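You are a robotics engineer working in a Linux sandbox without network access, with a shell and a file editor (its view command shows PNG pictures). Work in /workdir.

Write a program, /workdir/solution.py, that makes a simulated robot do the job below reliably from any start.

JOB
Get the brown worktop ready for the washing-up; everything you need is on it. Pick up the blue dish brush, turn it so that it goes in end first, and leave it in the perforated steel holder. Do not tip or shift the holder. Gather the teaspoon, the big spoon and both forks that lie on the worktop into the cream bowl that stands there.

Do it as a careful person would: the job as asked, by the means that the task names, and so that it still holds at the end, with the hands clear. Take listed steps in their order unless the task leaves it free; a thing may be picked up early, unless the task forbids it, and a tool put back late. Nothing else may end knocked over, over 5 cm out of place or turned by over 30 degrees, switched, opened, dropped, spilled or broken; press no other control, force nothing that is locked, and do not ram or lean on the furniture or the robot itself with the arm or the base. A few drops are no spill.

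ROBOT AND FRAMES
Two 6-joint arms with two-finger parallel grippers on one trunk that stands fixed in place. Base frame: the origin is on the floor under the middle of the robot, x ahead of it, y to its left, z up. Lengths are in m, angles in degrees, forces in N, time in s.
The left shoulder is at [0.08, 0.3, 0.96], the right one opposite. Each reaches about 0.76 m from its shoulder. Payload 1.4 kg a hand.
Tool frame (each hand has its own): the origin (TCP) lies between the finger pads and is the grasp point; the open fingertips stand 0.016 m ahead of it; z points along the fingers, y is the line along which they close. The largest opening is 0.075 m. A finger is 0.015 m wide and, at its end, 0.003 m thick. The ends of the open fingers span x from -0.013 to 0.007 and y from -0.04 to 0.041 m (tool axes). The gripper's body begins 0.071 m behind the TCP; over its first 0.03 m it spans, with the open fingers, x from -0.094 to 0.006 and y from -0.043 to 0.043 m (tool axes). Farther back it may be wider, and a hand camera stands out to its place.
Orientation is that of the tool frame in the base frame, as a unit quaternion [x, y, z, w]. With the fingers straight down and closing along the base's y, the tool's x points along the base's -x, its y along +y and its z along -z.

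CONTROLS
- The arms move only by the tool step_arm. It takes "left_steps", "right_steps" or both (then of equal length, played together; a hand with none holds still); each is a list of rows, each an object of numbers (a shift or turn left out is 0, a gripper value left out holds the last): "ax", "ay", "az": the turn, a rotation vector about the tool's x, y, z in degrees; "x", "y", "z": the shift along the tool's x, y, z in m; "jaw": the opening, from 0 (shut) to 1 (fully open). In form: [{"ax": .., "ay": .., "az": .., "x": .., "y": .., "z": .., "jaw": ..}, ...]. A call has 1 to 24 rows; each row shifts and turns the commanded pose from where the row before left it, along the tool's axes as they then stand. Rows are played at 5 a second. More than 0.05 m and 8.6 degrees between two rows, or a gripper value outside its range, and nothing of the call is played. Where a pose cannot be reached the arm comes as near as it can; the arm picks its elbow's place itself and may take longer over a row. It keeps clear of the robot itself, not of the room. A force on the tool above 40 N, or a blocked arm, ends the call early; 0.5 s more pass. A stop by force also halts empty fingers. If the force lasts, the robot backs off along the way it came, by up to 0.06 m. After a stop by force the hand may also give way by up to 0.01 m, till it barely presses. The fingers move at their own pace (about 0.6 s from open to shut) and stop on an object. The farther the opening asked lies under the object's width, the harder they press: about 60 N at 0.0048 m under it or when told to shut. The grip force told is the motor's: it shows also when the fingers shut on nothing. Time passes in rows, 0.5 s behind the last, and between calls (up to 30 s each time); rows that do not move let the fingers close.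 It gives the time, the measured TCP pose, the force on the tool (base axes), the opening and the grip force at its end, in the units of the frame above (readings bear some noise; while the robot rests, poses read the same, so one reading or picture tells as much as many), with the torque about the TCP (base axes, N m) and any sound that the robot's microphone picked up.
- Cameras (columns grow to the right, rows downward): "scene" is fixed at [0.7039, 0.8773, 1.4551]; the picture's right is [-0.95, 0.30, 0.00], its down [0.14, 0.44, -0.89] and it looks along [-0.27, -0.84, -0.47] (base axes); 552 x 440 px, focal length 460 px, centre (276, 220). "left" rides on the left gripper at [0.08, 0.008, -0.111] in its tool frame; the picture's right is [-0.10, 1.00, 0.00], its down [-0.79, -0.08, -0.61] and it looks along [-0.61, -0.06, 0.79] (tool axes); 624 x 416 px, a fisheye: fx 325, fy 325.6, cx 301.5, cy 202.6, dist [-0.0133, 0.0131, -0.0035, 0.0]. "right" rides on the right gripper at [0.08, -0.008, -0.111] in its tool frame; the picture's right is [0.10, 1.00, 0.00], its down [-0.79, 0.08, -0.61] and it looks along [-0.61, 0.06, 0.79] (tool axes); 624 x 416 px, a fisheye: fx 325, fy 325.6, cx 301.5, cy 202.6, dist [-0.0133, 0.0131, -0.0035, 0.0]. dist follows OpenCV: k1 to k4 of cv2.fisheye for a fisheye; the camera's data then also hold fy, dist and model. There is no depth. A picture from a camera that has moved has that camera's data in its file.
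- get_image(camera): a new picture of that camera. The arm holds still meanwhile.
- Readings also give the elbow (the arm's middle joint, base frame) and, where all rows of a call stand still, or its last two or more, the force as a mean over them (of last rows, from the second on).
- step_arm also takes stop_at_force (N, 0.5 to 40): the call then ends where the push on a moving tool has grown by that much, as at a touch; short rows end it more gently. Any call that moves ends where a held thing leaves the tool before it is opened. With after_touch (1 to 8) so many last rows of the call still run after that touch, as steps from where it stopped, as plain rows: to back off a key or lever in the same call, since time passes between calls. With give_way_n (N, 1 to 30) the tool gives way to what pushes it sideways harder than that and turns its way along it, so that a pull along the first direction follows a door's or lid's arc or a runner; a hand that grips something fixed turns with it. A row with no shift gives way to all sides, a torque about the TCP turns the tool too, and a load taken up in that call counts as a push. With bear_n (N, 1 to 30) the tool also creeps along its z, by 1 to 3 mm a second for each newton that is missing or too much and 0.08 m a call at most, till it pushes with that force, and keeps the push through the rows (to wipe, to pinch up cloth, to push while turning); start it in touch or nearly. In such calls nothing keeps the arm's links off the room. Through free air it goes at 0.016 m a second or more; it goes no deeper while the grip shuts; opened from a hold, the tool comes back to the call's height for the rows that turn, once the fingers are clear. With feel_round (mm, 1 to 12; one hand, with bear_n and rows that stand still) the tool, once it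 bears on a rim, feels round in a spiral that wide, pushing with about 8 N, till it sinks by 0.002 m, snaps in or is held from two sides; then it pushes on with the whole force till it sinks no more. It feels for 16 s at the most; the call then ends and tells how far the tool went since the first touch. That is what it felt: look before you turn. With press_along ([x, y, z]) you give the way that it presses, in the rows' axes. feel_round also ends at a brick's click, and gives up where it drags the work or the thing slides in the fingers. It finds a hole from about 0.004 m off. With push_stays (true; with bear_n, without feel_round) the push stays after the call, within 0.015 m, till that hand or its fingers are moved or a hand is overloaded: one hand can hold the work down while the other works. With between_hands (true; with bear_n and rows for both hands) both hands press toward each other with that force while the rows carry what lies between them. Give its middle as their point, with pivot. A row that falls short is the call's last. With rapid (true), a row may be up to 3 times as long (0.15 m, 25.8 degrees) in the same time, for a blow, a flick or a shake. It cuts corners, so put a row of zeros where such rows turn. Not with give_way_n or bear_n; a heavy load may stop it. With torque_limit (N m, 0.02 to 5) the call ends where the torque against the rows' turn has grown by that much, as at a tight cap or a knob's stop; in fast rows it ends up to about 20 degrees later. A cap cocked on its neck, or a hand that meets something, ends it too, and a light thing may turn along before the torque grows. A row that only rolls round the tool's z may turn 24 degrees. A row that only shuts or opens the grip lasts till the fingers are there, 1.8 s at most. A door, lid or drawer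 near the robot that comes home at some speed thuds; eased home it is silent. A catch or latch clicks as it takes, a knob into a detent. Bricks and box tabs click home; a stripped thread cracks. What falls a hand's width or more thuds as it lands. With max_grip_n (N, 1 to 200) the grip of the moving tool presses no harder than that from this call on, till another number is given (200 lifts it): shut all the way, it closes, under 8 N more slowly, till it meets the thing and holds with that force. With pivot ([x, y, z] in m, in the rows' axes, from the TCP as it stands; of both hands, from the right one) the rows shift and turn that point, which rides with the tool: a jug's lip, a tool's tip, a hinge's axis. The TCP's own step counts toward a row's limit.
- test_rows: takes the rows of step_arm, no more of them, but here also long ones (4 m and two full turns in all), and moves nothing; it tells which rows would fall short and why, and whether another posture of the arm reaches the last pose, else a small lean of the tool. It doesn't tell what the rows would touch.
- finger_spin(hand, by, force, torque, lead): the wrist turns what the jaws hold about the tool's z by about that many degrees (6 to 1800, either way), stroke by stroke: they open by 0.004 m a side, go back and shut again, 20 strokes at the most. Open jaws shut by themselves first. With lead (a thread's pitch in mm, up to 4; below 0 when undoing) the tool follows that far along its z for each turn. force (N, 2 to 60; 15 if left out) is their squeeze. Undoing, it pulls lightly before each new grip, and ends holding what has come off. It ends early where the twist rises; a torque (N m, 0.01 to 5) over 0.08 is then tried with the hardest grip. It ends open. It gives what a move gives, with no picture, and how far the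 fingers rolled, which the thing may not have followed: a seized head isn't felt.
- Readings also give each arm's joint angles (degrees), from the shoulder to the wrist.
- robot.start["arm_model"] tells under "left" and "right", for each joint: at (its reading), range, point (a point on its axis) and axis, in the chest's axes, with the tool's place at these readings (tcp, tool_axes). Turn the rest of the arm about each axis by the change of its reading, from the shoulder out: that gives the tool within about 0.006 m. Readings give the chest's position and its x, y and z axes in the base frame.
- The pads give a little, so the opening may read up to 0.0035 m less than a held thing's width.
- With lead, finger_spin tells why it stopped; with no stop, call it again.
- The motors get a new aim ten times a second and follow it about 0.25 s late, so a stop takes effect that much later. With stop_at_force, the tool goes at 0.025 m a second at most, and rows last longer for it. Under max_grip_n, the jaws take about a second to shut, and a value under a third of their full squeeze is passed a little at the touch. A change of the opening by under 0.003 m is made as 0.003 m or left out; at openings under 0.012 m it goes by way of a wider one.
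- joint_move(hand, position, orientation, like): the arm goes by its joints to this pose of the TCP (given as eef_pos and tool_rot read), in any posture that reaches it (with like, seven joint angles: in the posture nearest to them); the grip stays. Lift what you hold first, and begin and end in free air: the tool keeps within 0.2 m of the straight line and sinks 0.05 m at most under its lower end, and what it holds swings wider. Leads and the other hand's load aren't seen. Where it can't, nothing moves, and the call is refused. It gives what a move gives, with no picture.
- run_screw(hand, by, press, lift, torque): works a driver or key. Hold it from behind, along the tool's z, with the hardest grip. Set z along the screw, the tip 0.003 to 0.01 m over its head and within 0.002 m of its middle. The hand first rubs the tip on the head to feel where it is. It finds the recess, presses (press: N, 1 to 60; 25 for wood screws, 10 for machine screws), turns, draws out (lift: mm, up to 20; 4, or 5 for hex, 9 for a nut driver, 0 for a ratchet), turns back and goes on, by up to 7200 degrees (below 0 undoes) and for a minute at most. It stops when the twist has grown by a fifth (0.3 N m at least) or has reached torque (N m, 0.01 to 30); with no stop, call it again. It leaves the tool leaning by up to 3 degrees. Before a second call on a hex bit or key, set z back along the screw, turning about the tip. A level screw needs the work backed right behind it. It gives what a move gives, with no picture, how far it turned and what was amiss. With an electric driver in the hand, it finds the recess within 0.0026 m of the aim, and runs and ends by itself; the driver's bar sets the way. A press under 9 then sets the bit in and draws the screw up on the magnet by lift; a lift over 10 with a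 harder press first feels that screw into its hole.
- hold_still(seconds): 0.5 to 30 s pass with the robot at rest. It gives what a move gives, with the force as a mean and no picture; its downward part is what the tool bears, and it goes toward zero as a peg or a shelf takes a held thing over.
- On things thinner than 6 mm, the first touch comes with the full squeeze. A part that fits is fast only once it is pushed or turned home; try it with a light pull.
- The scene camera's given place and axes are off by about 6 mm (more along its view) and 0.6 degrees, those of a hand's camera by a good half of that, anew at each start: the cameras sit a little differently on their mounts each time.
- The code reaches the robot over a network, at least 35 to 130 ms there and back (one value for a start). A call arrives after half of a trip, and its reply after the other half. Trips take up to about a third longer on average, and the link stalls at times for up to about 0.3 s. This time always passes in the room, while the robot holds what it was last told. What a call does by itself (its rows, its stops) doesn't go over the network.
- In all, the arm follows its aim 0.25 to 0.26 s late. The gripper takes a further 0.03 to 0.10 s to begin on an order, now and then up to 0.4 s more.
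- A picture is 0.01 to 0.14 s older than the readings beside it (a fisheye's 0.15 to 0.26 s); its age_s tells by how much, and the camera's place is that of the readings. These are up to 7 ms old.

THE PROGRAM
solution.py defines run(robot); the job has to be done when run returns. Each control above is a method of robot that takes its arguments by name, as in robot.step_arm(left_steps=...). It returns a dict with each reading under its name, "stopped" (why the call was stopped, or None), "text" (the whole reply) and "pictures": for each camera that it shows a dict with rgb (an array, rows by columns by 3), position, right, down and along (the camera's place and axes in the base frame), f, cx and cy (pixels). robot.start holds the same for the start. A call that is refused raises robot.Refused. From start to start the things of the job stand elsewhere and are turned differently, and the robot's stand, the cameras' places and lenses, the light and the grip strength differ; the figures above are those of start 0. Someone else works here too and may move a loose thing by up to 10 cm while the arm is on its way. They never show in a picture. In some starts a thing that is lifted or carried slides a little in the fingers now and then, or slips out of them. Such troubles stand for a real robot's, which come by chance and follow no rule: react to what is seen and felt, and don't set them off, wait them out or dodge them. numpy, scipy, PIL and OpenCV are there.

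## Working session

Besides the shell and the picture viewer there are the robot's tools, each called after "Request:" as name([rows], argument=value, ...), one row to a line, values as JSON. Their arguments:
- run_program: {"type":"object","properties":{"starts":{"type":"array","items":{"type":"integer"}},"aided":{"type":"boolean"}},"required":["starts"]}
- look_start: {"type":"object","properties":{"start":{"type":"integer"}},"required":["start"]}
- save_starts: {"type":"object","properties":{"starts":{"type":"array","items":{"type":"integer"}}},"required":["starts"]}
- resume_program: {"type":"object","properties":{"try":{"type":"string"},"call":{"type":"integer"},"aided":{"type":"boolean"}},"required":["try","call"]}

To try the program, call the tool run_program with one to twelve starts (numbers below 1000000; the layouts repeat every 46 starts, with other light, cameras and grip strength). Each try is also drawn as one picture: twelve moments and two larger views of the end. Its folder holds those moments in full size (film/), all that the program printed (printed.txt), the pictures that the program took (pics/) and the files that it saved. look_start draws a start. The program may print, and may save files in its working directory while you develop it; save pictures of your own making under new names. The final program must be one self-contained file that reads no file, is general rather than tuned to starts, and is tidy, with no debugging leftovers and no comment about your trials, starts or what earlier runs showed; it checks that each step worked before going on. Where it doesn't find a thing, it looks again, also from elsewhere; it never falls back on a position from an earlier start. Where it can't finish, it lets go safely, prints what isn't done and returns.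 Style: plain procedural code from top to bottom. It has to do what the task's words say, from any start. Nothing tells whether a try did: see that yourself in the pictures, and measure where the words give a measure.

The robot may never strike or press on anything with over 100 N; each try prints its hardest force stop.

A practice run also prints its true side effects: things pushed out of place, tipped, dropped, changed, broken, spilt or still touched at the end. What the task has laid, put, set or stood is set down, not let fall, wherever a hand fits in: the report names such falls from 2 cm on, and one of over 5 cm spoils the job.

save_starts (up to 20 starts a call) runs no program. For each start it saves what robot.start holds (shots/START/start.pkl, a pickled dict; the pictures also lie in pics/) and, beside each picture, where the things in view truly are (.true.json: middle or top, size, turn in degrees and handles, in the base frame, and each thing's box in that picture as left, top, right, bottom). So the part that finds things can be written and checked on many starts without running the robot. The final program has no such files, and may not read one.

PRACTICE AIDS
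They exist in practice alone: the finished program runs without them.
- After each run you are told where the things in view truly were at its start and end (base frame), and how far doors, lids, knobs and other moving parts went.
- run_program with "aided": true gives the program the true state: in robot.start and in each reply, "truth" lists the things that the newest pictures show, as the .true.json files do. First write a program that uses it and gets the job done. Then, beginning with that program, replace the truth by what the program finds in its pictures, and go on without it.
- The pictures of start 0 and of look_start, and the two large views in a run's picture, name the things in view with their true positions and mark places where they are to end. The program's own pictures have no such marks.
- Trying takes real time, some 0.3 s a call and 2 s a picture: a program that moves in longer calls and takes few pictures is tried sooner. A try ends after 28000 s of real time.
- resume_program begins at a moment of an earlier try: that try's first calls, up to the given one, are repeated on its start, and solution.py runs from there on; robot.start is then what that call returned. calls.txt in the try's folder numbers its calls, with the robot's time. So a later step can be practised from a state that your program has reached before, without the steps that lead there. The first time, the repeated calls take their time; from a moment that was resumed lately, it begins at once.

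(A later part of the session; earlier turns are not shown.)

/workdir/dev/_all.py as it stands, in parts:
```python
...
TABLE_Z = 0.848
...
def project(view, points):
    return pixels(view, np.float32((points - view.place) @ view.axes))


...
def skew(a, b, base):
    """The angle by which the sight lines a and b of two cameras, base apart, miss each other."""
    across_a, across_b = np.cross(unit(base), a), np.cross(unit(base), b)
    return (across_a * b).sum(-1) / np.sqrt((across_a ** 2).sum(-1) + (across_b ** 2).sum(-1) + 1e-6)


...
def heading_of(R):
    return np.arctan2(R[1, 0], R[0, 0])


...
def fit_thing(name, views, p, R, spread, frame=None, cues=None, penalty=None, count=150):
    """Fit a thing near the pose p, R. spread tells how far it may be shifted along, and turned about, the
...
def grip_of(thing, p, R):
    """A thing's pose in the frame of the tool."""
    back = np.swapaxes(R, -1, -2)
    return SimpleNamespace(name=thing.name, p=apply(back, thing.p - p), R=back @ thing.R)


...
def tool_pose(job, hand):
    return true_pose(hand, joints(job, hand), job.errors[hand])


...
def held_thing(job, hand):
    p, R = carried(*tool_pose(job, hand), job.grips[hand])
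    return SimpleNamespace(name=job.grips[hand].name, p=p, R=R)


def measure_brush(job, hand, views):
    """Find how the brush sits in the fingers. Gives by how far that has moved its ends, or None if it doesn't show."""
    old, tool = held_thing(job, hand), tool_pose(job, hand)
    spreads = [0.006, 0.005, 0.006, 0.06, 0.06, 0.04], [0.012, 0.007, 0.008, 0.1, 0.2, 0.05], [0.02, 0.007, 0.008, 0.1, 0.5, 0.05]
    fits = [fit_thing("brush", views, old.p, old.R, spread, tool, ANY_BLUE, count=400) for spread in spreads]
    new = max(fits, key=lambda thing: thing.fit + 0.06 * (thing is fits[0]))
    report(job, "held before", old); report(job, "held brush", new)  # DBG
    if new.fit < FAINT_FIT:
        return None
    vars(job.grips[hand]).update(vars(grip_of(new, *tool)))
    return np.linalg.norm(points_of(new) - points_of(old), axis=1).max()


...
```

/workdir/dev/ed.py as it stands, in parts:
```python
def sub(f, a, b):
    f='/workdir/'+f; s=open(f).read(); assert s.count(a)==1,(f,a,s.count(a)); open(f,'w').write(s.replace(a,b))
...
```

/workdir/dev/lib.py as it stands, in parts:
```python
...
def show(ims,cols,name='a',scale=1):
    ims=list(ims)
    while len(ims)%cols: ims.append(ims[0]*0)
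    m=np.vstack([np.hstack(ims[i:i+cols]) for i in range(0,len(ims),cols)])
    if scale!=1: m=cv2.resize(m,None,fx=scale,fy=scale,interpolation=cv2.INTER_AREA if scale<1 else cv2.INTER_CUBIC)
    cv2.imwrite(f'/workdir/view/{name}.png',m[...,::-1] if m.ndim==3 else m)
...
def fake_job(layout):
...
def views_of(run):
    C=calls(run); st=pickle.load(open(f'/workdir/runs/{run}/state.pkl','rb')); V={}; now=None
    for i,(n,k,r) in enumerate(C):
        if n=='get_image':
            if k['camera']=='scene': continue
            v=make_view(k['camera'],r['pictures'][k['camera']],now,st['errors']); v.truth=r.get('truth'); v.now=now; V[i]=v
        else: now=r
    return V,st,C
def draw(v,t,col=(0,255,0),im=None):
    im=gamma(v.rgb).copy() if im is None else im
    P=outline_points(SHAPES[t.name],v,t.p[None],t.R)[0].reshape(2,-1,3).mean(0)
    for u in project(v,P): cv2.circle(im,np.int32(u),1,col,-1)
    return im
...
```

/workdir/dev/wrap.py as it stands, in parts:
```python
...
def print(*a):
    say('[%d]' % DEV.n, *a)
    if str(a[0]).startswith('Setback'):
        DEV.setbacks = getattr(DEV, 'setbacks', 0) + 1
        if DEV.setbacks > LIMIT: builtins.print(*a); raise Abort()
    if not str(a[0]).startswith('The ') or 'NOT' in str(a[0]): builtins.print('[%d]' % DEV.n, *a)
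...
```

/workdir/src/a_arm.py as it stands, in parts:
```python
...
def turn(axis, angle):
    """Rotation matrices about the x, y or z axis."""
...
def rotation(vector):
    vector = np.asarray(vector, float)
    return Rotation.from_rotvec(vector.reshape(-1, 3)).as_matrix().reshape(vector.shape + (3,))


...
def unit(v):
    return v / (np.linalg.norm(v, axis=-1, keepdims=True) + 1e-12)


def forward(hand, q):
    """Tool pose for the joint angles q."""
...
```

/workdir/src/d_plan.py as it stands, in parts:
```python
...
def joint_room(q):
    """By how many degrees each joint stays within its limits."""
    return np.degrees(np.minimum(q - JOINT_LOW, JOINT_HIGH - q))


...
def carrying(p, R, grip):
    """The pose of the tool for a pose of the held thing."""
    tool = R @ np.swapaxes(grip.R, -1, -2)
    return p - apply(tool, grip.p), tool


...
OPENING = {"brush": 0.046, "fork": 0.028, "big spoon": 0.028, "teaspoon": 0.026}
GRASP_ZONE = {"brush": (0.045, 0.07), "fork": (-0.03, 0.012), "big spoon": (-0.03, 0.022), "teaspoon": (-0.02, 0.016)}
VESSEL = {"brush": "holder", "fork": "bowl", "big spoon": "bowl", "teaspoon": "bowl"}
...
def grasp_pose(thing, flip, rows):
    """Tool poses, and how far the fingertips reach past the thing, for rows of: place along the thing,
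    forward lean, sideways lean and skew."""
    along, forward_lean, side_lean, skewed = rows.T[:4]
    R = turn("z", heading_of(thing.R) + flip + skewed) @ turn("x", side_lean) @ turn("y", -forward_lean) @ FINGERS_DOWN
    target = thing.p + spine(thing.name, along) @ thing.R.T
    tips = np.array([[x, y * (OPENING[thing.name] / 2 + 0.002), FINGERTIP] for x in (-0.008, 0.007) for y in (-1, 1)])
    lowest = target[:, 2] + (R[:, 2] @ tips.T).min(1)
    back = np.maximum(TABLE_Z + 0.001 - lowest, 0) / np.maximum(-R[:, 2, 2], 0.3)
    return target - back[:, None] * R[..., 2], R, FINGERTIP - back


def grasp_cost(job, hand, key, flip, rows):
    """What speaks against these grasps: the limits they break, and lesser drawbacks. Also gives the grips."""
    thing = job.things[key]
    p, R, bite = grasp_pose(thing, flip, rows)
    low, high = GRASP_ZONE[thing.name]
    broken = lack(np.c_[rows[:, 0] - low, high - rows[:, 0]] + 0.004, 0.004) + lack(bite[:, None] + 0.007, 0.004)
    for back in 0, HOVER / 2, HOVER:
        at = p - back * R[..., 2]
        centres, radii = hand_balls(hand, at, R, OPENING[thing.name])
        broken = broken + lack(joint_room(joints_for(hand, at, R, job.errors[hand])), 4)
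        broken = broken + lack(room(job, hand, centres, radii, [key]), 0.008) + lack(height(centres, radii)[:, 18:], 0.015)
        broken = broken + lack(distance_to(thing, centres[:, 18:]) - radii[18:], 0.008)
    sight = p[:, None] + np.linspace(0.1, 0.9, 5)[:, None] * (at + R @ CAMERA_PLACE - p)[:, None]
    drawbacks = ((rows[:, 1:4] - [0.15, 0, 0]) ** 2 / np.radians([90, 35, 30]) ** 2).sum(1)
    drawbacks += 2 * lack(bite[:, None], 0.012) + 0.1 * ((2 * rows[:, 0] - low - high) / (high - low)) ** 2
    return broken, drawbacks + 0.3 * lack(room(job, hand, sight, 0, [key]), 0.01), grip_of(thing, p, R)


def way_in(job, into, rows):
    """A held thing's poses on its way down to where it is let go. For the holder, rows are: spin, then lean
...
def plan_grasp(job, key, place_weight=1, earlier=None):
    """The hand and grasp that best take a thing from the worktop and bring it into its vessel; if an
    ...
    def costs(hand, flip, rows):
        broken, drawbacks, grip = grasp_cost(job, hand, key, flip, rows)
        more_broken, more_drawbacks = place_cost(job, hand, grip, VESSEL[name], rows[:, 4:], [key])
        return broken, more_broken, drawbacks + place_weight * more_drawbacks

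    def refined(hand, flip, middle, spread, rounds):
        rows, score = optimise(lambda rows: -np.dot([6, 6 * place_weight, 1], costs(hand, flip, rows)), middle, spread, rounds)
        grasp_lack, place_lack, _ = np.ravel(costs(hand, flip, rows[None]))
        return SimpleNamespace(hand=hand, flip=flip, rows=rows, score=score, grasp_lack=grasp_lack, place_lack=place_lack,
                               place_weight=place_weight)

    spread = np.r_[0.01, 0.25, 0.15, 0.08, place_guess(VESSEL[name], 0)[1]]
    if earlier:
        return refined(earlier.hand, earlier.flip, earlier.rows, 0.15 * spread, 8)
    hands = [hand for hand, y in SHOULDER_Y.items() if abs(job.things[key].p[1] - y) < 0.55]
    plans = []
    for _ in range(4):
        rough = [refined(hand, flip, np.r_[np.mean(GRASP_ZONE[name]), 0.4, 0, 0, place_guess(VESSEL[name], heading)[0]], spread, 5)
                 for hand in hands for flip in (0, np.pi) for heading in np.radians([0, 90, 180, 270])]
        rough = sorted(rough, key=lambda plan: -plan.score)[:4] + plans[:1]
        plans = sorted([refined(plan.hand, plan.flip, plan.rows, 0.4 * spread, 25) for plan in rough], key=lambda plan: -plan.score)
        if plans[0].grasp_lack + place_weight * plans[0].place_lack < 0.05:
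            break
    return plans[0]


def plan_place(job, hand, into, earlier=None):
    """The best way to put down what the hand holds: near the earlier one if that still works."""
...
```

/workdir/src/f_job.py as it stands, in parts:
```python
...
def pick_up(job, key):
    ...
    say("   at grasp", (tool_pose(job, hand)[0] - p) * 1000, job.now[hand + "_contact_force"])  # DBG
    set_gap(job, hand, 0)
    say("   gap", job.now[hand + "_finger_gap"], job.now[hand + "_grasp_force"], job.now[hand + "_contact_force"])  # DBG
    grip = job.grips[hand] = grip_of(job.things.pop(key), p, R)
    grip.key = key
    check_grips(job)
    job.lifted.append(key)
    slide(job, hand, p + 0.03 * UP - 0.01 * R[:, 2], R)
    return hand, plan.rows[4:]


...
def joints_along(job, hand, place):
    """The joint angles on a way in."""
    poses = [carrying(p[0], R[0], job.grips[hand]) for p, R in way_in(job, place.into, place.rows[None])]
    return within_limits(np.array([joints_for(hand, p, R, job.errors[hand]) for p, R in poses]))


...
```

```bash
cd /workdir/dev && cat lib.py t_ov.py t_brush.py t_plan5.py ed.py par.sh; nproc
```

```text
import sys, glob, time, pickle, json, os
sys.path.insert(0,'/workdir/dev')
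from rect import load, truth_of, gamma
exec(compile(''.join(open(f).read() for f in sorted(glob.glob('/workdir/src/*.py'))),'/workdir/dev/_all.py','exec'))
open('/workdir/dev/_all.py','w').write(''.join(open(f).read() for f in sorted(glob.glob('/workdir/src/*.py'))))
np.set_printoptions(precision=2,suppress=True,linewidth=190)
RUNS=sorted(os.path.basename(d) for d in glob.glob('/workdir/runs/008_*'))
def show(ims,cols,name='a',scale=1):
    ims=list(ims)
    while len(ims)%cols: ims.append(ims[0]*0)
    m=np.vstack([np.hstack(ims[i:i+cols]) for i in range(0,len(ims),cols)])
    if scale!=1: m=cv2.resize(m,None,fx=scale,fy=scale,interpolation=cv2.INTER_AREA if scale<1 else cv2.INTER_CUBIC)
    cv2.imwrite(f'/workdir/view/{name}.png',m[...,::-1] if m.ndim==3 else m)
def job_of(run,cache=True):
    f=f'/workdir/runs/{run}/job.pkl'
    L=load(run)
    job=SimpleNamespace(views=[],matches=[],errors={h:ERROR_USUAL.copy() for h in SHOULDER_Y})
    if cache and os.path.exists(f): return pickle.load(open(f,'rb'))
    for e in L:
        if e['cam']!='scene': add_view(job,make_view(e['cam'],e['pic'],e['now']))
    calibrate(job,[.05,.03,.02,.01,.01,.005,.005,.003,.003,.002,.002,.002])
    pickle.dump(job,open(f,'wb')); return job
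def grid(z,res=.00133,x0=.3,x1=.85,y0=-.6,y1=.65):
    X,Y=np.meshgrid(np.arange(x1,x0,-res),np.arange(y1,y0,-res),indexing='ij'); return np.stack([X,Y,z+0*X],-1)
def corners(t):
    s=np.array(t['size'])/2; g=np.array([[a,b,c] for a in(-1,1) for b in(-1,1) for c in(-1,1)])*s
    return Rotation.from_euler('z',t['yaw'],degrees=True).apply(g)+t['centre']
def boxes(im,th,res=.00133):
    for t in th:
        c=corners(t)[[0,2,6,4]]; u=np.c_[(0.65-c[:,1])/res,(0.85-c[:,0])/res]
        cv2.polylines(im,[np.int32(u*16)],True,(0,255,0),1,cv2.LINE_AA,4)
    return im
def ch(view,img,G): return cv2.remap(np.where(view.open[...,None],img,np.nan).astype(np.float32),project(view,G),None,cv2.INTER_LINEAR,borderValue=(np.nan,)*4)
NAMES={'dish brush':'brush','cutlery holder':'holder','spoon':'big spoon'}
def err(th,t):
    c=[x for x in th if NAMES.get(x['name'],x['name'])==t.name]; c=min(c,key=lambda x:np.linalg.norm(x['centre'][:2]-t.p[:2]))
    if SHAPES[t.name].stands: return np.r_[(t.p[:2]-c['centre'][:2])*1e3,0,0]
    Rt=turn('z',np.radians(c['yaw'])); d=(t.p-c['centre'])@Rt*1e3
    return np.r_[d,(np.degrees(np.arctan2(t.R[1,0],t.R[0,0]))-c['yaw']+180)%360-180]
def fake_job(layout):
    job=SimpleNamespace(errors={h:ERROR_USUAL.copy() for h in SHOULDER_Y},things={},grips={},now={})
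    for h,m in (('left',1),('right',-1)):
        p,R=forward(h,np.radians([20*m,-12,88,80,0,0])); job.now.update({h+'_eef_pos':p,h+'_tool_rot':Rotation.from_matrix(R).as_quat(),h+'_finger_gap':0})
    S0=pickle.load(open('/workdir/shots/3/start.pkl','rb')); job.cameras={h:make_view(h,S0['pictures'][h],S0,job.errors) for h in SHOULDER_Y}; job.done=[]
    for t in truth_of(layout):
        n=NAMES.get(t['name'],t['name'])
        if n in SHAPES: job.things[n if n not in job.things else 'other fork']=SimpleNamespace(name=n,p=np.r_[t['centre'][:2],TABLE_Z if SHAPES[n].stands else t['centre'][2]],R=STANDING if SHAPES[n].stands else turn('z',np.radians(t['yaw'])))
    return job
report=say=PEEK=FRIC=lambda *a:None
def calls(run):
    C=pickle.load(open(f'/workdir/runs/{run}/calls.pkl','rb'))
    for n,k,r in C:
        for p in r['pictures'].values(): p['rgb']=cv2.imdecode(p['rgb'],1)
    return C
def views_of(run):
    C=calls(run); st=pickle.load(open(f'/workdir/runs/{run}/state.pkl','rb')); V={}; now=None
    for i,(n,k,r) in enumerate(C):
        if n=='get_image':
            if k['camera']=='scene': continue
            v=make_view(k['camera'],r['pictures'][k['camera']],now,st['errors']); v.truth=r.get('truth'); v.now=now; V[i]=v
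        else: now=r
    return V,st,C
def draw(v,t,col=(0,255,0),im=None):
    im=gamma(v.rgb).copy() if im is None else im
    P=outline_points(SHAPES[t.name],v,t.p[None],t.R)[0].reshape(2,-1,3).mean(0)
    for u in project(v,P): cv2.circle(im,np.int32(u),1,col,-1)
    return im
def truth_things(v):
    return [SimpleNamespace(name=n,p=np.r_[t['centre'][:2],TABLE_Z if SHAPES[n].stands else t['centre'][2]],R=STANDING if SHAPES[n].stands else turn('z',np.radians(t['yaw'])),tilt=t['tilt']) for t in v.truth if 'centre' in t and t['centre'][2]>.8 for n in [NAMES.get(t['name'],t['name'])] if n in SHAPES]
from lib import *
ims=[]
for a in sys.argv[1:]:
    run,ids=a.split(':'); C=calls(run); st=pickle.load(open(f'/workdir/runs/{run}/state.pkl','rb'))
    for i in map(int,ids.split(',')):
        while C[i][0]!='get_image': i-=1
        h=C[i][1]['camera']; v=make_view(h,C[i][2]['pictures'][h],[c[2] for c in C[:i] if c[0]!='get_image'][-1],st['errors']); v.truth=C[i][2].get('truth') or []
        im=gamma(v.rgb).copy()
        for t in truth_things(v):
            if t.tilt<5: draw(v,t,im=im)
        cv2.putText(im,f'{run[4:]} {i} {h} {np.degrees(v.q).round()}',(4,14),0,.5,(255,255,0)); ims.append(im)
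show(ims,3)
from lib import *
import re
ims=[]
for run in sys.argv[1:]:
    V,st,C=views_of(run); log=open(f'/workdir/runs/{run}/log.txt').read()
    holder=None
    for m in re.finditer(r'\[(\d+)\] (holder|held before|brush in) .*? at \[(.*?)\]( yaw (\S+))?',log):
        n=int(m[1]); p=np.array(m[3].split(),float)/1e3
        if m[2]=='holder': holder=SimpleNamespace(name='holder',p=np.r_[p,TABLE_Z],R=STANDING); continue
        if m[2]=='brush in':
            vs=[V[i] for i in sorted(V) if i<=n][-2:]; T=[t for t in vs[-1].truth if t['name']=='dish brush'][0]
            for label,w in ('plain',vs),('masked',unhidden(vs,[holder])):
                t=fit_brush_in_holder(holder,w); print(run,n,label,'%.2f/%.2f'%(t.fit,t.seen),((t.p-T['centre'])*1e3).round(),round(np.degrees(heading_of(t.R))),T['yaw'])
            ims+=[draw(v,t) for v in vs]
show(ims,4,scale=.7)
from lib import *
for l in list(range(46))[int(sys.argv[1]):int(sys.argv[2])]:
    if l==28: continue
    job=fake_job(l); plan=plan_grasp(job,'brush'); h=plan.hand; H=job.things['holder']
    (p,),(R,),_=grasp_pose(job.things['brush'],plan.flip,plan.rows[None]); g=grip_of(job.things.pop('brush'),p,R); r=plan.rows[4:]
    tp,tR=carrying(*[x[0] for x in way_in(job,'holder',r[None])[-1]],g); a=np.arctan2(r[6],r[5])
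    s=f'{l:2d} x{H.p[0]:.2f} {plan.grasp_lack:.1f} {plan.place_lack:.1f} lean {np.degrees(plan.rows[1]):3.0f} dir {np.degrees(a):4.0f} by {np.hypot(*r[5:7]):.2f} off {np.degrees(np.arccos(unit(r[5:7])@unit(tR[:2,2]))):3.0f} |'
    p,R=leaning_brush(H,np.array([a])); job.things['brush']=SimpleNamespace(name='brush',p=p[0],R=R[0])
    for key in ('teaspoon','big spoon','fork','other fork')*(len(sys.argv)>3):
        plan=plan_grasp(job,key); s+=f' {plan.hand[0]} {plan.grasp_lack:.1f} {plan.place_lack:.1f} {np.degrees(plan.rows[1]):3.0f}/{np.degrees(plan.rows[2]):3.0f} |'; job.things.pop(key)
    print(s.replace('0.0 ','- '))
def sub(f, a, b):
    f='/workdir/'+f; s=open(f).read(); assert s.count(a)==1,(f,a,s.count(a)); open(f,'w').write(s.replace(a,b))
def between(f, a, b, new):
    f='/workdir/'+f; s=open(f).read(); i=s.index(a); j=s.index(b,i) if b else len(s); open(f,'w').write(s[:i]+new+s[j:])
export OMP_NUM_THREADS=1 OPENBLAS_NUM_THREADS=1
(python3 $1 $2 $3 > /tmp/o1 2>&1 & python3 $1 $3 $4 > /tmp/o2 2>&1; wait); cat /tmp/o1 /tmp/o2
2
```

```bash
cd /workdir/dev && cat > t_held.py <<'E'
from lib import *
ims=[]
for a in sys.argv[1:]:
    run,ids=a.split(':'); V,st,C=views_of(run)
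    for n in map(int,ids.split(',')):
        R={k:t for m,k,t,*_ in st['reports'] if m==n}
        for i in [i for i in sorted(V) if i<=n][-2:]:
            im=draw(V[i],R['held before'],(255,255,0)); draw(V[i],R['held brush'],(0,255,0),im); draw(V[i],R['holder'],(255,0,0),im)
            c=project(V[i],R['held before'].p-[0,0,.08]).astype(int); x=np.clip(c[0]-170,0,624-340); im=im[:,x:x+340].copy()
            cv2.putText(im,f'{run[4:]} {i}',(4,14),0,.5,(255,255,0)); ims.append(im)
show(ims,4)
E
python3 t_held.py 014_start2:204,264,273 014_start23:110
```

```text
(no output)
```

View /workdir/view/a.png

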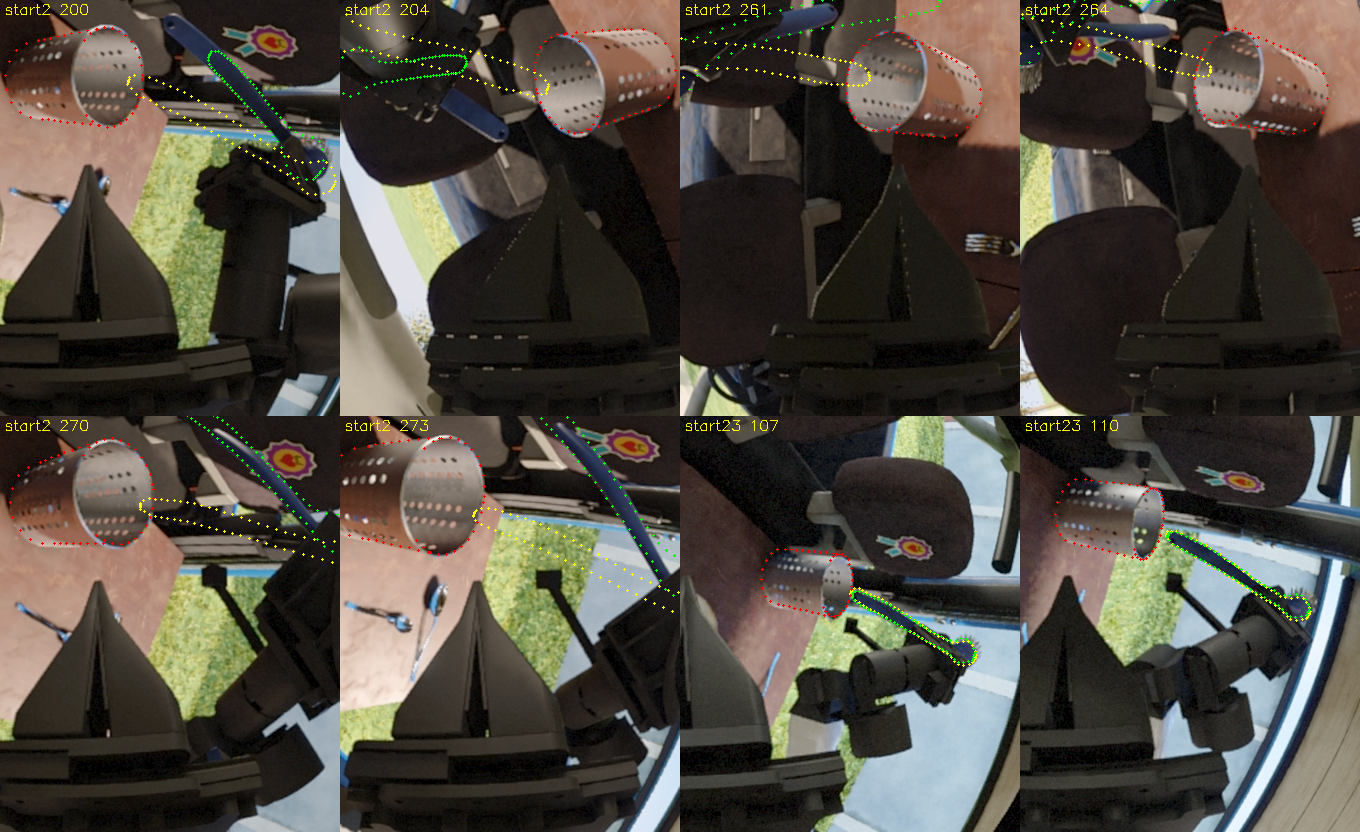

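```bash
cd /workdir/dev && cat > t_rel.py <<'E'
from lib import *
runs=sorted(os.path.basename(d) for d in glob.glob('/workdir/runs/01[234]_*'))[int(sys.argv[1]):int(sys.argv[2])]
for run in runs:
    if run=='014_start2': continue
    V,st,C=views_of(run)
    for n in sorted({m for m,k,*_ in st['reports'] if k=='held brush'}):
        R={k:t for m,k,t,*_ in st['reports'] if m==n}; vs=[V[i] for i in sorted(V) if i<=n][-2:]
        T={t['name']:np.array(t['centre']) for v in vs for t in v.truth if 'centre' in t}
        if 'cutlery holder' not in T or 'dish brush' not in T: continue
        H=R['holder']; B=R['held brush']; Ht=np.r_[T['cutlery holder'][:2],TABLE_Z]
        F=fit_thing('holder',vs,H.p,H.R,[.005,.005,.005,0,0,0])
        e=lambda h:((B.p-T['dish brush']-(h.p-Ht))*1e3).round()
        print(run[:3],run[9:],n,'%.2f'%B.fit,'%.2f'%H.fit,e(H),'free %.2f'%F.fit,e(F),'dz %.0f'%((F.p[2]-TABLE_Z)*1e3),'before',((R['held before'].p-T['dish brush'])*1e3).round())
E
bash par.sh t_rel.py 0 10 30
```

```text
Traceback (most recent call last):
  File "/workdir/dev/t_rel.py", line 6, in <module>
    for n in sorted({m for m,k,*_ in st['reports'] if k=='held brush'}):
                                     ~~^^^^^^^^^^^
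KeyError: 'reports'
013 63 88 0.44 0.80 [ 7.  0. -4.] free 0.80 [ 7.  0. -4.] dz 0 before [  5.   1. -11.]
014 17 83 0.43 0.87 [ 4.  7. -5.] free 0.87 [ 4.  7. -6.] dz 0 before [ -3. -14. -15.]
014 17 93 0.74 0.77 [  9.  -9. -10.] free 0.78 [ 10. -10. -11.] dz 1 before [  0.  -8. -10.]
014 18 84 0.62 0.64 [ 11.  -8. -13.] free 0.71 [ 9. -5. -7.] dz -5 before [ 14.   4. -11.]
014 23 83 0.62 0.53 [  9. -25. -14.] free 0.59 [  8. -23. -11.] dz -3 before [10. -5. -4.]
014 23 92 0.47 0.67 [  7. -12.  -7.] free 0.67 [  7. -10.  -7.] dz -0 before [ 11.  -7. -13.]
014 23 101 0.73 0.61 [  9. -24.  -9.] free 0.62 [  8. -21.  -7.] dz -2 before [ 4. -3. -7.]
014 23 110 0.64 0.56 [ 10. -29. -15.] free 0.59 [  9. -25. -11.] dz -4 before [  8.  -4. -11.]
014 23 119 0.49 0.67 [  7.  -8. -11.] free 0.67 [  9.  -8. -15.] dz 4 before [ 11. -14. -15.]
014 23 169 0.59 0.73 [ 10. -11. -13.] free 0.74 [  9. -10. -12.] dz -1 before [12.  2. -4.]
014 23 180 0.61 0.80 [ 7. -4. -9.] free 0.80 [  7.  -5. -10.] dz 0 before [ 11.  -3. -13.]
014 32 82 0.61 0.74 [ 8. -1. -8.] free 0.78 [ 5.  3. -3.] dz -6 before [  1.  -7. -14.]
014 32 92 0.62 0.77 [ 10.  -6. -12.] free 0.79 [ 7. -2. -7.] dz -5 before [ 5.  1. -9.]
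014 4 84 0.70 0.62 [  7. -13.  -8.] free 0.63 [  7. -15. -10.] dz 2 before [ 5. -1. -5.]
014 4 94 0.58 0.72 [  7. -14. -10.] free 0.72 [  7. -14. -10.] dz 1 before [  9. -12.  -6.]
014 52 83 0.52 0.65 [ 11.  -5. -12.] free 0.69 [ 8. -3. -6.] dz -6 before [ 10.   7. -14.]
014 52 93 0.53 0.69 [ 11.  -4. -11.] free 0.69 [ 11.  -4. -12.] dz 1 before [  2.  -1. -12.]
014 53 93 0.49 0.71 [  5. -11.  -3.] free 0.73 [  7. -10.  -0.] dz -3 before [-11.   6. -14.]
014 53 102 0.60 0.72 [ 7. -7. -6.] free 0.73 [ 9. -8. -7.] dz 1 before [ 5. -6. -3.]
```

```bash
cd /workdir/dev && cat > t_rel.py <<'E'
from lib import *
runs=sorted(os.path.basename(d) for d in glob.glob('/workdir/runs/014_*'))[int(sys.argv[1]):int(sys.argv[2])]
for run in runs:
    if run=='014_start2': continue
    V,st,C=views_of(run)
    first=None
    for n in sorted({m for m,k,*_ in st['reports'] if k=='held brush'}):
        R={k:(t,th) for m,k,t,th,_ in st['reports'] if m==n}; vs=[V[i] for i in sorted(V) if i<=n][-2:]
        T={t['name']:np.array(t['centre']) for v in vs for t in v.truth if 'centre' in t}
        if 'cutlery holder' not in T or 'dish brush' not in T: continue
        H,old=R['holder']; Ht=np.r_[T['cutlery holder'][:2],TABLE_Z]; B0=R['held before'][0]
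        job=SimpleNamespace(now=vs[-1].now,errors=st['errors'],grips={}); tool=tool_pose(job,'right')
        out=[]
        for shift in 0*H.p,H.p-old['holder'].p:
            job.grips['right']=grip_of(SimpleNamespace(name='brush',p=B0.p+shift,R=B0.R),*tool); ch=measure_brush(job,'right',vs); B=held_thing(job,'right')
            out+=[((B.p-T['dish brush']-(H.p-Ht))*1e3).round(),'%.0f'%(ch*1e3)]
        print(run[9:],n,'holder',((H.p-Ht)*1e3).round()[:2],'was',((old['holder'].p-Ht)*1e3).round()[:2],*out,'dist %.2f'%np.linalg.norm(vs[0].place-H.p),'base %.2f'%np.linalg.norm(vs[0].place-vs[1].place),'true yaw',[t['yaw'] for t in vs[-1].truth if t['name']=='dish brush'])
E
bash par.sh t_rel.py 0 4 30
```

```text
17 83 holder [-3.  2.] was [-8.  0.] [ 15. -34. -17.] 47 [ 3.  4. -6.] 44 dist 0.52 base 0.20 true yaw [-112.0]
17 93 holder [-3.  5.] was [-3.  2.] [  9.  -9. -10.] 13 [  9.  -8. -10.] 12 dist 0.45 base 0.09 true yaw [149.0]
18 84 holder [-0.  9.] was [ 3. -2.] [ 11. -11. -13.] 14 [ 11.  -6. -13.] 26 dist 0.52 base 0.12 true yaw [-120.0]
23 83 holder [ 1. 16.] was [-10.  -4.] [  9. -25. -14.] 16 [  8. -20. -14.] 37 dist 0.70 base 0.12 true yaw [-103.0]
23 92 holder [-3. 13.] was [ 1. 16.] [  7. -12.  -7.] 27 [  7. -13.  -6.] 30 dist 0.72 base 0.21 true yaw [-104.0]
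23 101 holder [-1. 18.] was [-3. 13.] [  9. -24.  -9.] 10 [  9. -24.  -9.] 12 dist 0.61 base 0.11 true yaw [-145.0]
23 110 holder [ 1. 17.] was [-1. 18.] [ 10. -30. -14.] 19 [ 10. -30. -15.] 18 dist 0.71 base 0.15 true yaw [-132.0]
23 119 holder [-2. 14.] was [ 1. 17.] [  8. -17.  -7.] 32 [  8. -17.  -7.] 34 dist 0.71 base 0.21 true yaw [-101.0]
23 169 holder [-3.  8.] was [-11.   5.] [ 10. -11. -13.] 12 [ 10. -11. -13.] 19 dist 0.59 base 0.17 true yaw [84.0]
23 180 holder [-2.  9.] was [-3.  8.] [ 7. -4. -9.] 12 [ 7. -4. -9.] 12 dist 0.57 base 0.19 true yaw [155.0]
32 82 holder [-3.  3.] was [-9. -8.] [ 8. -1. -8.] 24 [ 8. -1. -8.] 18 dist 0.52 base 0.12 true yaw [-122.0]
32 92 holder [-3.  3.] was [-3.  3.] [  9.  -6. -12.] 9 [  9.  -6. -12.] 9 dist 0.53 base 0.13 true yaw [-123.0]
4 84 holder [-4.  2.] was [-2. -4.] [  6. -12.  -8.] 13 [  6. -12.  -8.] 17 dist 0.53 base 0.11 true yaw [-101.0]
4 94 holder [-5.  6.] was [-4.  2.] [  7. -14. -10.] 12 [  7. -13. -10.] 9 dist 0.48 base 0.10 true yaw [107.0]
52 83 holder [-9.  7.] was [-7. -5.] [ 11.  -5. -12.] 11 [ 11.  -4. -12.] 20 dist 0.56 base 0.19 true yaw [99.0]
52 93 holder [-10.   7.] was [-9.  7.] [ 11.  -4. -11.] 5 [ 11.  -4. -11.] 5 dist 0.54 base 0.17 true yaw [105.0]
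53 93 holder [1. 6.] was [6. 0.] [  6. -10.  -3.] 53 [  5. -10.  -3.] 58 dist 0.51 base 0.11 true yaw [126.0]
53 102 holder [-1.  0.] was [1. 6.] [ 7. -7. -6.] 8 [ 7. -7. -6.] 13 dist 0.49 base 0.13 true yaw [119.0]
```

```bash
cd /workdir && for s in 52 17 32; do echo == $s; grep -B7 -A2 Setback runs/014_start$s/log.txt | cut -c1-150; done; grep -h "keeps its aim" runs/014_*/log.txt | head; grep -h "at grasp" runs/014_*/log.txt | awk '{gsub(/[\[\],]/," "); printf "%s/%s ", $5,$8} END {print ""}'
```

```text
== 52
   [115] teaspoon       0.81/1.00 at [ 435. -235.  852.] yaw 115 tilt 1 err [-4. -2. -3.] true 116.0/0
   plan teaspoon right 0 [ 0.02  0.    0.   -0.04  4.8   0.23  0.1   0.    0.01  0.05] 0.0 0.0
   [120] teaspoon       0.79/0.69 at [ 434. -230.  852.] yaw 115 tilt 1 err [-5.  3. -3.] true 116.0/0
   [120] bowl           0.90/0.61 at [516. -61.] err [-10. -12.]
   [123] teaspoon       0.79/0.69 at [ 435. -231.  852.] yaw 116 tilt 1 err [-4.  2. -3.] true 116.0/0
   at grasp [ 1.46  0.32 -3.78] [2.3, 1.3, 5.0]
   gap 0.0204 51.7 [1.2, 2.6, 5.4]
[128] Setback: the teaspoon isn't in the fingers.
   [140] bowl           0.93/0.72 at [522. -52.] err [-4. -3.]
   [140] teaspoon loose 0.73/1.00 at [ 434. -228.  856.] yaw 120 tilt 1 err [-6.  3.  1.] true 122.0/5
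== 17
   [112] teaspoon       0.51/1.00 at [ 436. -193.  854.] yaw -138 tilt 1 err [ 1.  1. -1.] true -138.0/0
   plan teaspoon right 3 [ 0.02  0.06 -0.    0.01  3.11  0.23 -0.11  0.01 -0.    0.05] 0.0 0.0
   [116] teaspoon       0.89/1.00 at [ 436. -191.  853.] yaw -138 tilt 1 err [ 1.  3. -2.] true -138.0/0
   [119] teaspoon       0.86/1.00 at [ 436. -193.  853.] yaw -139 tilt 1 err [ 1.  1. -2.] true -138.0/0
   at grasp [ 0.1  -0.76 -1.47] [0.5, 0.4, 4.6]
   gap 0.0044 50.5 [-1.5, 0.1, 4.1]
   STOP call 123 stopped in row 8 (right hand): the held thing left the tool; the commanded pose is now the measured one
[123] Setback: the teaspoon isn't in the fingers.
   [135] teaspoon loose 0.45/1.00 at [ 435. -192.  855.] yaw -137 tilt 1 err [-1. -0. -0.] true -136.0/5
   [138] teaspoon       0.42/1.00 at [ 437. -193.  854.] yaw -138 tilt 1 err [ 1. -1. -1.] true -136.0/5
--
   [238] second fork    0.88/1.00 at [600. 282. 858.] yaw 141 tilt 1 err [-4. -0. -1.] true 142.0/0
   plan second fork left 3 [ 0.    0.41  0.   -0.06  2.27  0.17  0.05  0.02 -0.02  0.06] 0.0 0.0
   [242] second fork    0.86/0.58 at [601. 286. 858.] yaw 142 tilt 1 err [-3.  4. -1.] true 142.0/0
   [245] second fork    0.89/0.92 at [601. 283. 858.] yaw 142 tilt 0 err [-3.  1. -1.] true 142.0/0
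   at grasp [ 2.99 -1.04  1.51] [0.3, 0.6, 0.1]
   gap 0.0055 51.1 [-5.9, 0.3, -1.0]
   STOP call 253 stopped in row 5 (left hand): the held thing left the tool; the commanded pose is now the measured one
[253] Setback: the second fork isn't in the fingers.
   [265] fork loose     0.81/1.00 at [615. 251. 854.] yaw 145 tilt 0 err [-2. -1. -5.] true 145.0/0
   [268] second fork    0.93/1.00 at [613. 251. 854.] yaw 146 tilt 0 err [-4. -1. -5.] true 145.0/0
== 32
   [220] second fork    0.89/1.00 at [546.  78. 858.] yaw 0 tilt 2 err [-4. -2. -1.] true 0.0/0
   plan second fork left 0 [-0.    0.38  0.    0.11  4.36  0.17  0.28  0.01  0.02  0.06] 0.0 0.0
   [224] second fork    0.82/0.78 at [548.  79. 858.] yaw -0 tilt 2 err [-2. -1. -1.] true 0.0/0
   [227] second fork    0.83/0.83 at [550.  79. 858.] yaw -0 tilt 2 err [-0. -1. -1.] true 0.0/0
   at grasp [1.39 2.16 0.4 ] [-0.7, -0.2, 2.6]
   gap 0.0063 50.4 [-6.3, 2.8, 1.0]
   STOP call 235 stopped in row 5 (left hand): the held thing left the tool; the commanded pose is now the measured one
[235] Setback: the second fork isn't in the fingers.
   [247] second fork in 0.32/0.32 at [478. -85. 901.] yaw 120 tilt 12 err [ 13. -57.  -4.] true -65.0/14
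   [247] fork loose     0.87/0.94 at [524.  64. 861.] yaw -3 tilt 1 err [-3.  0.  2.] true -3.0/0
-5.4/1.2 -1.47/4.6 -1.7/6.7 -1.52/3.4 -3.31/0.1 1.51/0.1 -5./1.3 -0.16/2.2 -2.4/5.5 -2.46/0.3 -4.85/1.6 -3.63/3.4 -7.94/-0.3 -0.79/2.7 -4.26/2.3 -8.49/1.2 1.69/4.5 -0.91/1.9 -2.04/1.7 -3.72/1.4 -3.78/1.4 -4.94/1.3 -3.29/1.8 -4.91/3.8 -4.3/1.2 -3.52/1.5 -4.01/0.4 -6.89/0.1 0.3/4.5 -0.25/5.4 -4.57/0.8 0.4/2.6 -3.5/1.6 -1.3/-1.6 -0.51/6.1 -3.43/0.6 -1.18/0.8 -5.17/2.3 -10.32/0.9 -3.78/5.0 -3.99/2.5 -4.77/1.5 -3.34/1.6 0.76/0.0 -5.64/0.9 -1.29/4.5 -1.1/7.1 -5.08/0.5 1.06/2.2 
```

```bash
cd /workdir/dev && cat > e1.py <<'E'
from ed import *
f='src/d_plan.py'
sub(f,'''    """Tool poses, and how far the fingertips reach past the thing, for rows of: place along the thing,
    forward lean, sideways lean and skew."""
    along, forward_lean, side_lean, skewed = rows.T[:4]
    R = turn("z", heading_of(thing.R) + flip + skewed) @''','''    """Tool poses, and how far the fingertips reach past the thing, for rows of: place along the thing,
    forward lean and sideways lean."""
    along, forward_lean, side_lean = rows.T[:3]
    R = turn("z", heading_of(thing.R) + flip) @''')
sub(f,'((rows[:, 1:4] - [0.15, 0, 0]) ** 2 / np.radians([90, 35, 30]) ** 2).sum(1)','((rows[:, 1:3] - [0.15, 0]) ** 2 / np.radians([90, 35]) ** 2).sum(1)')
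sub(f,'VESSEL[name], rows[:, 4:], [key])','VESSEL[name], rows[:, 3:], [key])')
sub(f,'spread = np.r_[0.01, 0.25, 0.15, 0.08, place_guess','spread = np.r_[0.01, 0.25, 0.15, place_guess')
sub(f,'np.r_[np.mean(GRASP_ZONE[name]), 0.4, 0, 0, place_guess','np.r_[np.mean(GRASP_ZONE[name]), 0.4, 0, place_guess')
sub(f,'"fork": (-0.03, 0.012), "big spoon": (-0.03, 0.022), "teaspoon": (-0.02, 0.016)','"fork": (-0.03, 0.009), "big spoon": (-0.03, 0.018), "teaspoon": (-0.02, 0.011)')
sub('src/f_job.py','return hand, plan.rows[4:]','return hand, plan.rows[3:]')
E
python3 e1.py && cat > t_rob.py <<'E'
from lib import *
rng=np.random.default_rng(1)
def setq(job,h,q):
    p,R=forward(h,q); job.now.update({h+'_eef_pos':p,h+'_tool_rot':Rotation.from_matrix(R).as_quat()})
for l in list(range(46))[int(sys.argv[1]):int(sys.argv[2])]:
    if l==28: continue
    job=fake_job(l); plan=plan_grasp(job,'brush'); h=plan.hand; H=job.things['holder']; Hp=H.p.copy()
    (p,),(R,),_=grasp_pose(job.things['brush'],plan.flip,plan.rows[None]); g=grip_of(job.things.pop('brush'),p,R); r=plan.rows[3:]
    tp,tR=carrying(*[x[0] for x in way_in(job,'holder',r[None])[-1]],g); a=np.arctan2(r[6],r[5])
    job.grips[h]=g; way=joints_along(job,h,SimpleNamespace(into='holder',rows=r))
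    s=f'{l:2d} x{H.p[0]:.2f} {plan.grasp_lack:.1f} {plan.place_lack:.1f} lean {np.degrees(plan.rows[1]):3.0f}/{np.degrees(plan.rows[2]):3.0f} dir {np.degrees(a):4.0f} by {np.hypot(*r[1:3]):.2f} {np.hypot(*r[5:7]):.2f} off {np.degrees(np.arccos(unit(r[5:7])@unit(tR[:2,2]))):3.0f} room {joint_room(way).min():2.0f}@{joint_room(way).min(0).argmin()} |'
    for k in range(4):
        T=rotation(rng.normal(0,[.06,.1,.04])); job.grips[h]=SimpleNamespace(name='brush',p=T@g.p+rng.normal(0,.008,3),R=T@g.R); H.p=Hp+np.r_[rng.normal(0,.005,2),0]
        setq(job,h,way[0]); pl=plan_place(job,h,'holder',r,*([True] if 'stay' in plan_place.__code__.co_varnames else [])); w=joints_along(job,h,pl)
        s+=f' {pl.lack:.1f}/{np.abs(w[0]-way[0]).max():.2f}'
    print(s.replace('0.0 ','- ').replace('0.0/','-/'),flush=True)
E
time bash par.sh t_rob.py 0 23 46
```

```text
 0 x0.72 - - lean  34/-21 dir  -52 by 0.26 0.27 off  28 room  5@3 | 1.5/1.23 -/0.58 -/0.28 -/0.86
 1 x0.69 - - lean  20/ -0 dir   37 by 0.11 0.39 off   1 room  4@2 | 0.2/1.28 -/0.08 -/0.56 -/0.04
 2 x0.70 - - lean  17/ 19 dir  158 by 0.59 0.42 off  91 room  4@2 | 0.1/3.86 0.4/0.11 -/0.08 -/0.08
 3 x0.62 - - lean  21/ -2 dir   81 by 0.43 0.35 off  18 room  4@5 | -/0.11 -/0.13 -/0.14 0.2/0.52
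 4 x0.67 - 0.1 lean  36/ -6 dir   15 by 0.49 0.16 off   2 room  4@3 | -/0.19 0.2/0.17 0.1/0.57 -/0.57
 5 x0.56 - - lean  22/ -1 dir  -67 by 0.38 0.38 off   8 room  6@3 | -/0.04 -/0.03 0.1/0.24 -/0.27
 6 x0.73 - - lean  24/ -1 dir   60 by 0.16 0.36 off   9 room  4@2 | -/0.62 -/0.88 -/0.11 -/0.17
 7 x0.69 - - lean  17/  8 dir  112 by 0.57 0.41 off  61 room  4@5 | -/0.14 -/0.22 -/0.05 -/0.03
 8 x0.66 - - lean  17/ -0 dir   14 by 0.18 0.43 off   0 room  4@2 | -/0.10 -/0.09 0.2/1.09 -/0.06
 9 x0.67 - - lean  18/ -0 dir   21 by 0.20 0.43 off   1 room  4@2 | -/0.03 -/0.43 -/0.07 -/0.08
10 x0.63 - - lean  13/  0 dir    1 by 0.32 0.43 off   0 room  4@2 | -/0.04 -/0.83 -/0.48 -/0.05
11 x0.57 - - lean  14/  1 dir   19 by 0.42 0.43 off   1 room  7@2 | -/0.79 -/0.30 -/0.46 -/0.30
12 x0.67 - - lean  16/  0 dir   12 by 0.24 0.42 off   1 room  4@2 | -/0.04 -/0.08 -/0.16 -/0.17
13 x0.63 - - lean  21/ -5 dir   19 by 0.28 0.40 off   1 room 29@2 | -/0.44 -/0.38 -/0.14 -/0.44
14 x0.57 - - lean  19/ -1 dir   73 by 0.42 0.41 off   9 room  4@2 | -/0.31 -/0.22 -/0.05 -/0.32
15 x0.66 - - lean  17/  1 dir  -84 by 0.57 0.39 off  42 room  4@5 | -/0.06 -/0.11 -/0.35 -/0.08
16 x0.69 - - lean  23/  1 dir   40 by 0.18 0.39 off   1 room  4@2 | -/0.10 -/0.33 -/0.23 -/0.80
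17 x0.69 - - lean  11/ -5 dir -101 by 0.62 0.37 off  65 room  4@5 | -/0.11 0.2/3.91 -/0.07 0.4/0.26
18 x0.71 - - lean  23/ 15 dir -128 by 0.68 0.40 off  90 room  4@2 | -/0.38 -/0.20 -/0.32 -/0.17
19 x0.68 - - lean  15/ -1 dir  107 by 0.47 0.35 off  49 room  4@5 | -/0.32 -/0.10 0.3/0.08 -/0.07
20 x0.67 - - lean  21/ -2 dir   -6 by 0.22 0.40 off   0 room 25@2 | -/0.66 -/0.90 -/0.37 -/0.11
21 x0.69 - - lean  10/  3 dir  122 by 0.52 0.33 off  62 room  4@5 | -/0.11 -/0.16 0.4/0.25 0.2/0.18
22 x0.69 - - lean  15/ 18 dir  128 by 0.52 0.28 off  64 room  4@5 | -/0.26 -/0.18 0.1/0.34 -/0.24
23 x0.75 - - lean  29/-15 dir  -67 by 0.36 0.34 off  16 room 15@2 | 0.6/0.37 -/0.22 -/0.41 -/0.86
24 x0.65 - - lean  17/ -9 dir  -77 by 0.53 0.30 off  32 room  4@5 | -/0.31 -/0.26 -/0.26 -/0.39
25 x0.70 - - lean  24/ -2 dir   42 by 0.17 0.37 off   3 room  8@2 | -/0.27 -/0.62 -/0.12 -/0.63
26 x0.69 - - lean  15/ -3 dir -105 by 0.48 0.37 off  61 room  4@5 | -/0.28 -/0.22 -/0.39 0.3/3.96
27 x0.67 - - lean  17/  0 dir   10 by 0.25 0.42 off   0 room  5@2 | -/0.05 -/0.12 -/0.11 -/0.10
29 x0.65 - - lean  17/ -0 dir   17 by 0.25 0.42 off   1 room  5@2 | -/0.09 -/0.05 -/0.08 -/0.09
30 x0.63 - - lean  33/ -3 dir   34 by 0.19 0.24 off  18 room 11@3 | -/1.48 5.5/0.58 0.1/0.12 -/0.24
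31 x0.67 - - lean  21/ -4 dir   18 by 0.23 0.41 off   1 room 20@2 | -/0.11 -/0.38 -/0.15 -/0.54
32 x0.72 - - lean  18/ 23 dir  134 by 0.68 0.41 off  81 room  4@5 | -/0.21 -/0.42 -/0.53 -/0.43
33 x0.72 - - lean  26/ -0 dir   60 by 0.21 0.36 off   4 room 17@2 | -/0.26 -/0.61 -/0.59 -/0.66
34 x0.67 - - lean  33/-12 dir  -30 by 0.24 0.25 off  13 room  7@3 | -/0.44 2.1/0.13 1.4/0.55 0.5/0.15
35 x0.66 - - lean  16/  3 dir  109 by 0.87 0.41 off  50 room  4@5 | -/0.30 -/0.52 -/0.35 -/0.35
36 x0.67 - - lean  15/  3 dir  -90 by 0.49 0.35 off  45 room  4@5 | -/0.14 -/0.04 -/0.12 -/0.29
37 x0.62 - - lean  15/  2 dir    2 by 0.31 0.43 off   0 room  5@2 | -/0.08 -/0.06 -/0.10 -/0.15
38 x0.68 - - lean  19/ -1 dir   32 by 0.17 0.41 off   0 room  4@2 | -/1.29 -/0.74 -/0.10 -/0.12
39 x0.69 - - lean  19/ -0 dir   41 by 0.21 0.41 off   2 room  4@2 | -/0.22 -/0.07 -/0.31 -/0.56
40 x0.62 - - lean  27/ -4 dir   11 by 0.19 0.38 off   3 room 43@3 | -/0.93 -/0.31 -/1.28 -/0.66
41 x0.71 - - lean  20/  1 dir   53 by 0.00 0.37 off   5 room  4@2 | -/0.12 -/0.37 -/0.18 -/0.46
42 x0.68 - - lean  18/ -1 dir   42 by 0.17 0.42 off   2 room  4@2 | -/0.24 0.2/0.59 -/0.18 -/0.04
43 x0.66 - - lean  15/-17 dir  -87 by 0.71 0.40 off  57 room  5@5 | -/0.25 -/0.19 -/0.14 -/0.18
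44 x0.67 - - lean  16/ -1 dir  -11 by 0.25 0.42 off   1 room  4@2 | -/0.61 -/0.67 -/0.33 -/0.11
45 x0.73 - - lean  25/  0 dir   62 by 0.26 0.36 off  11 room  5@2 | -/0.29 -/0.08 -/0.42 -/0.34
real	4m1.369s
user	7m11.293s
sys	0m0.340s
```

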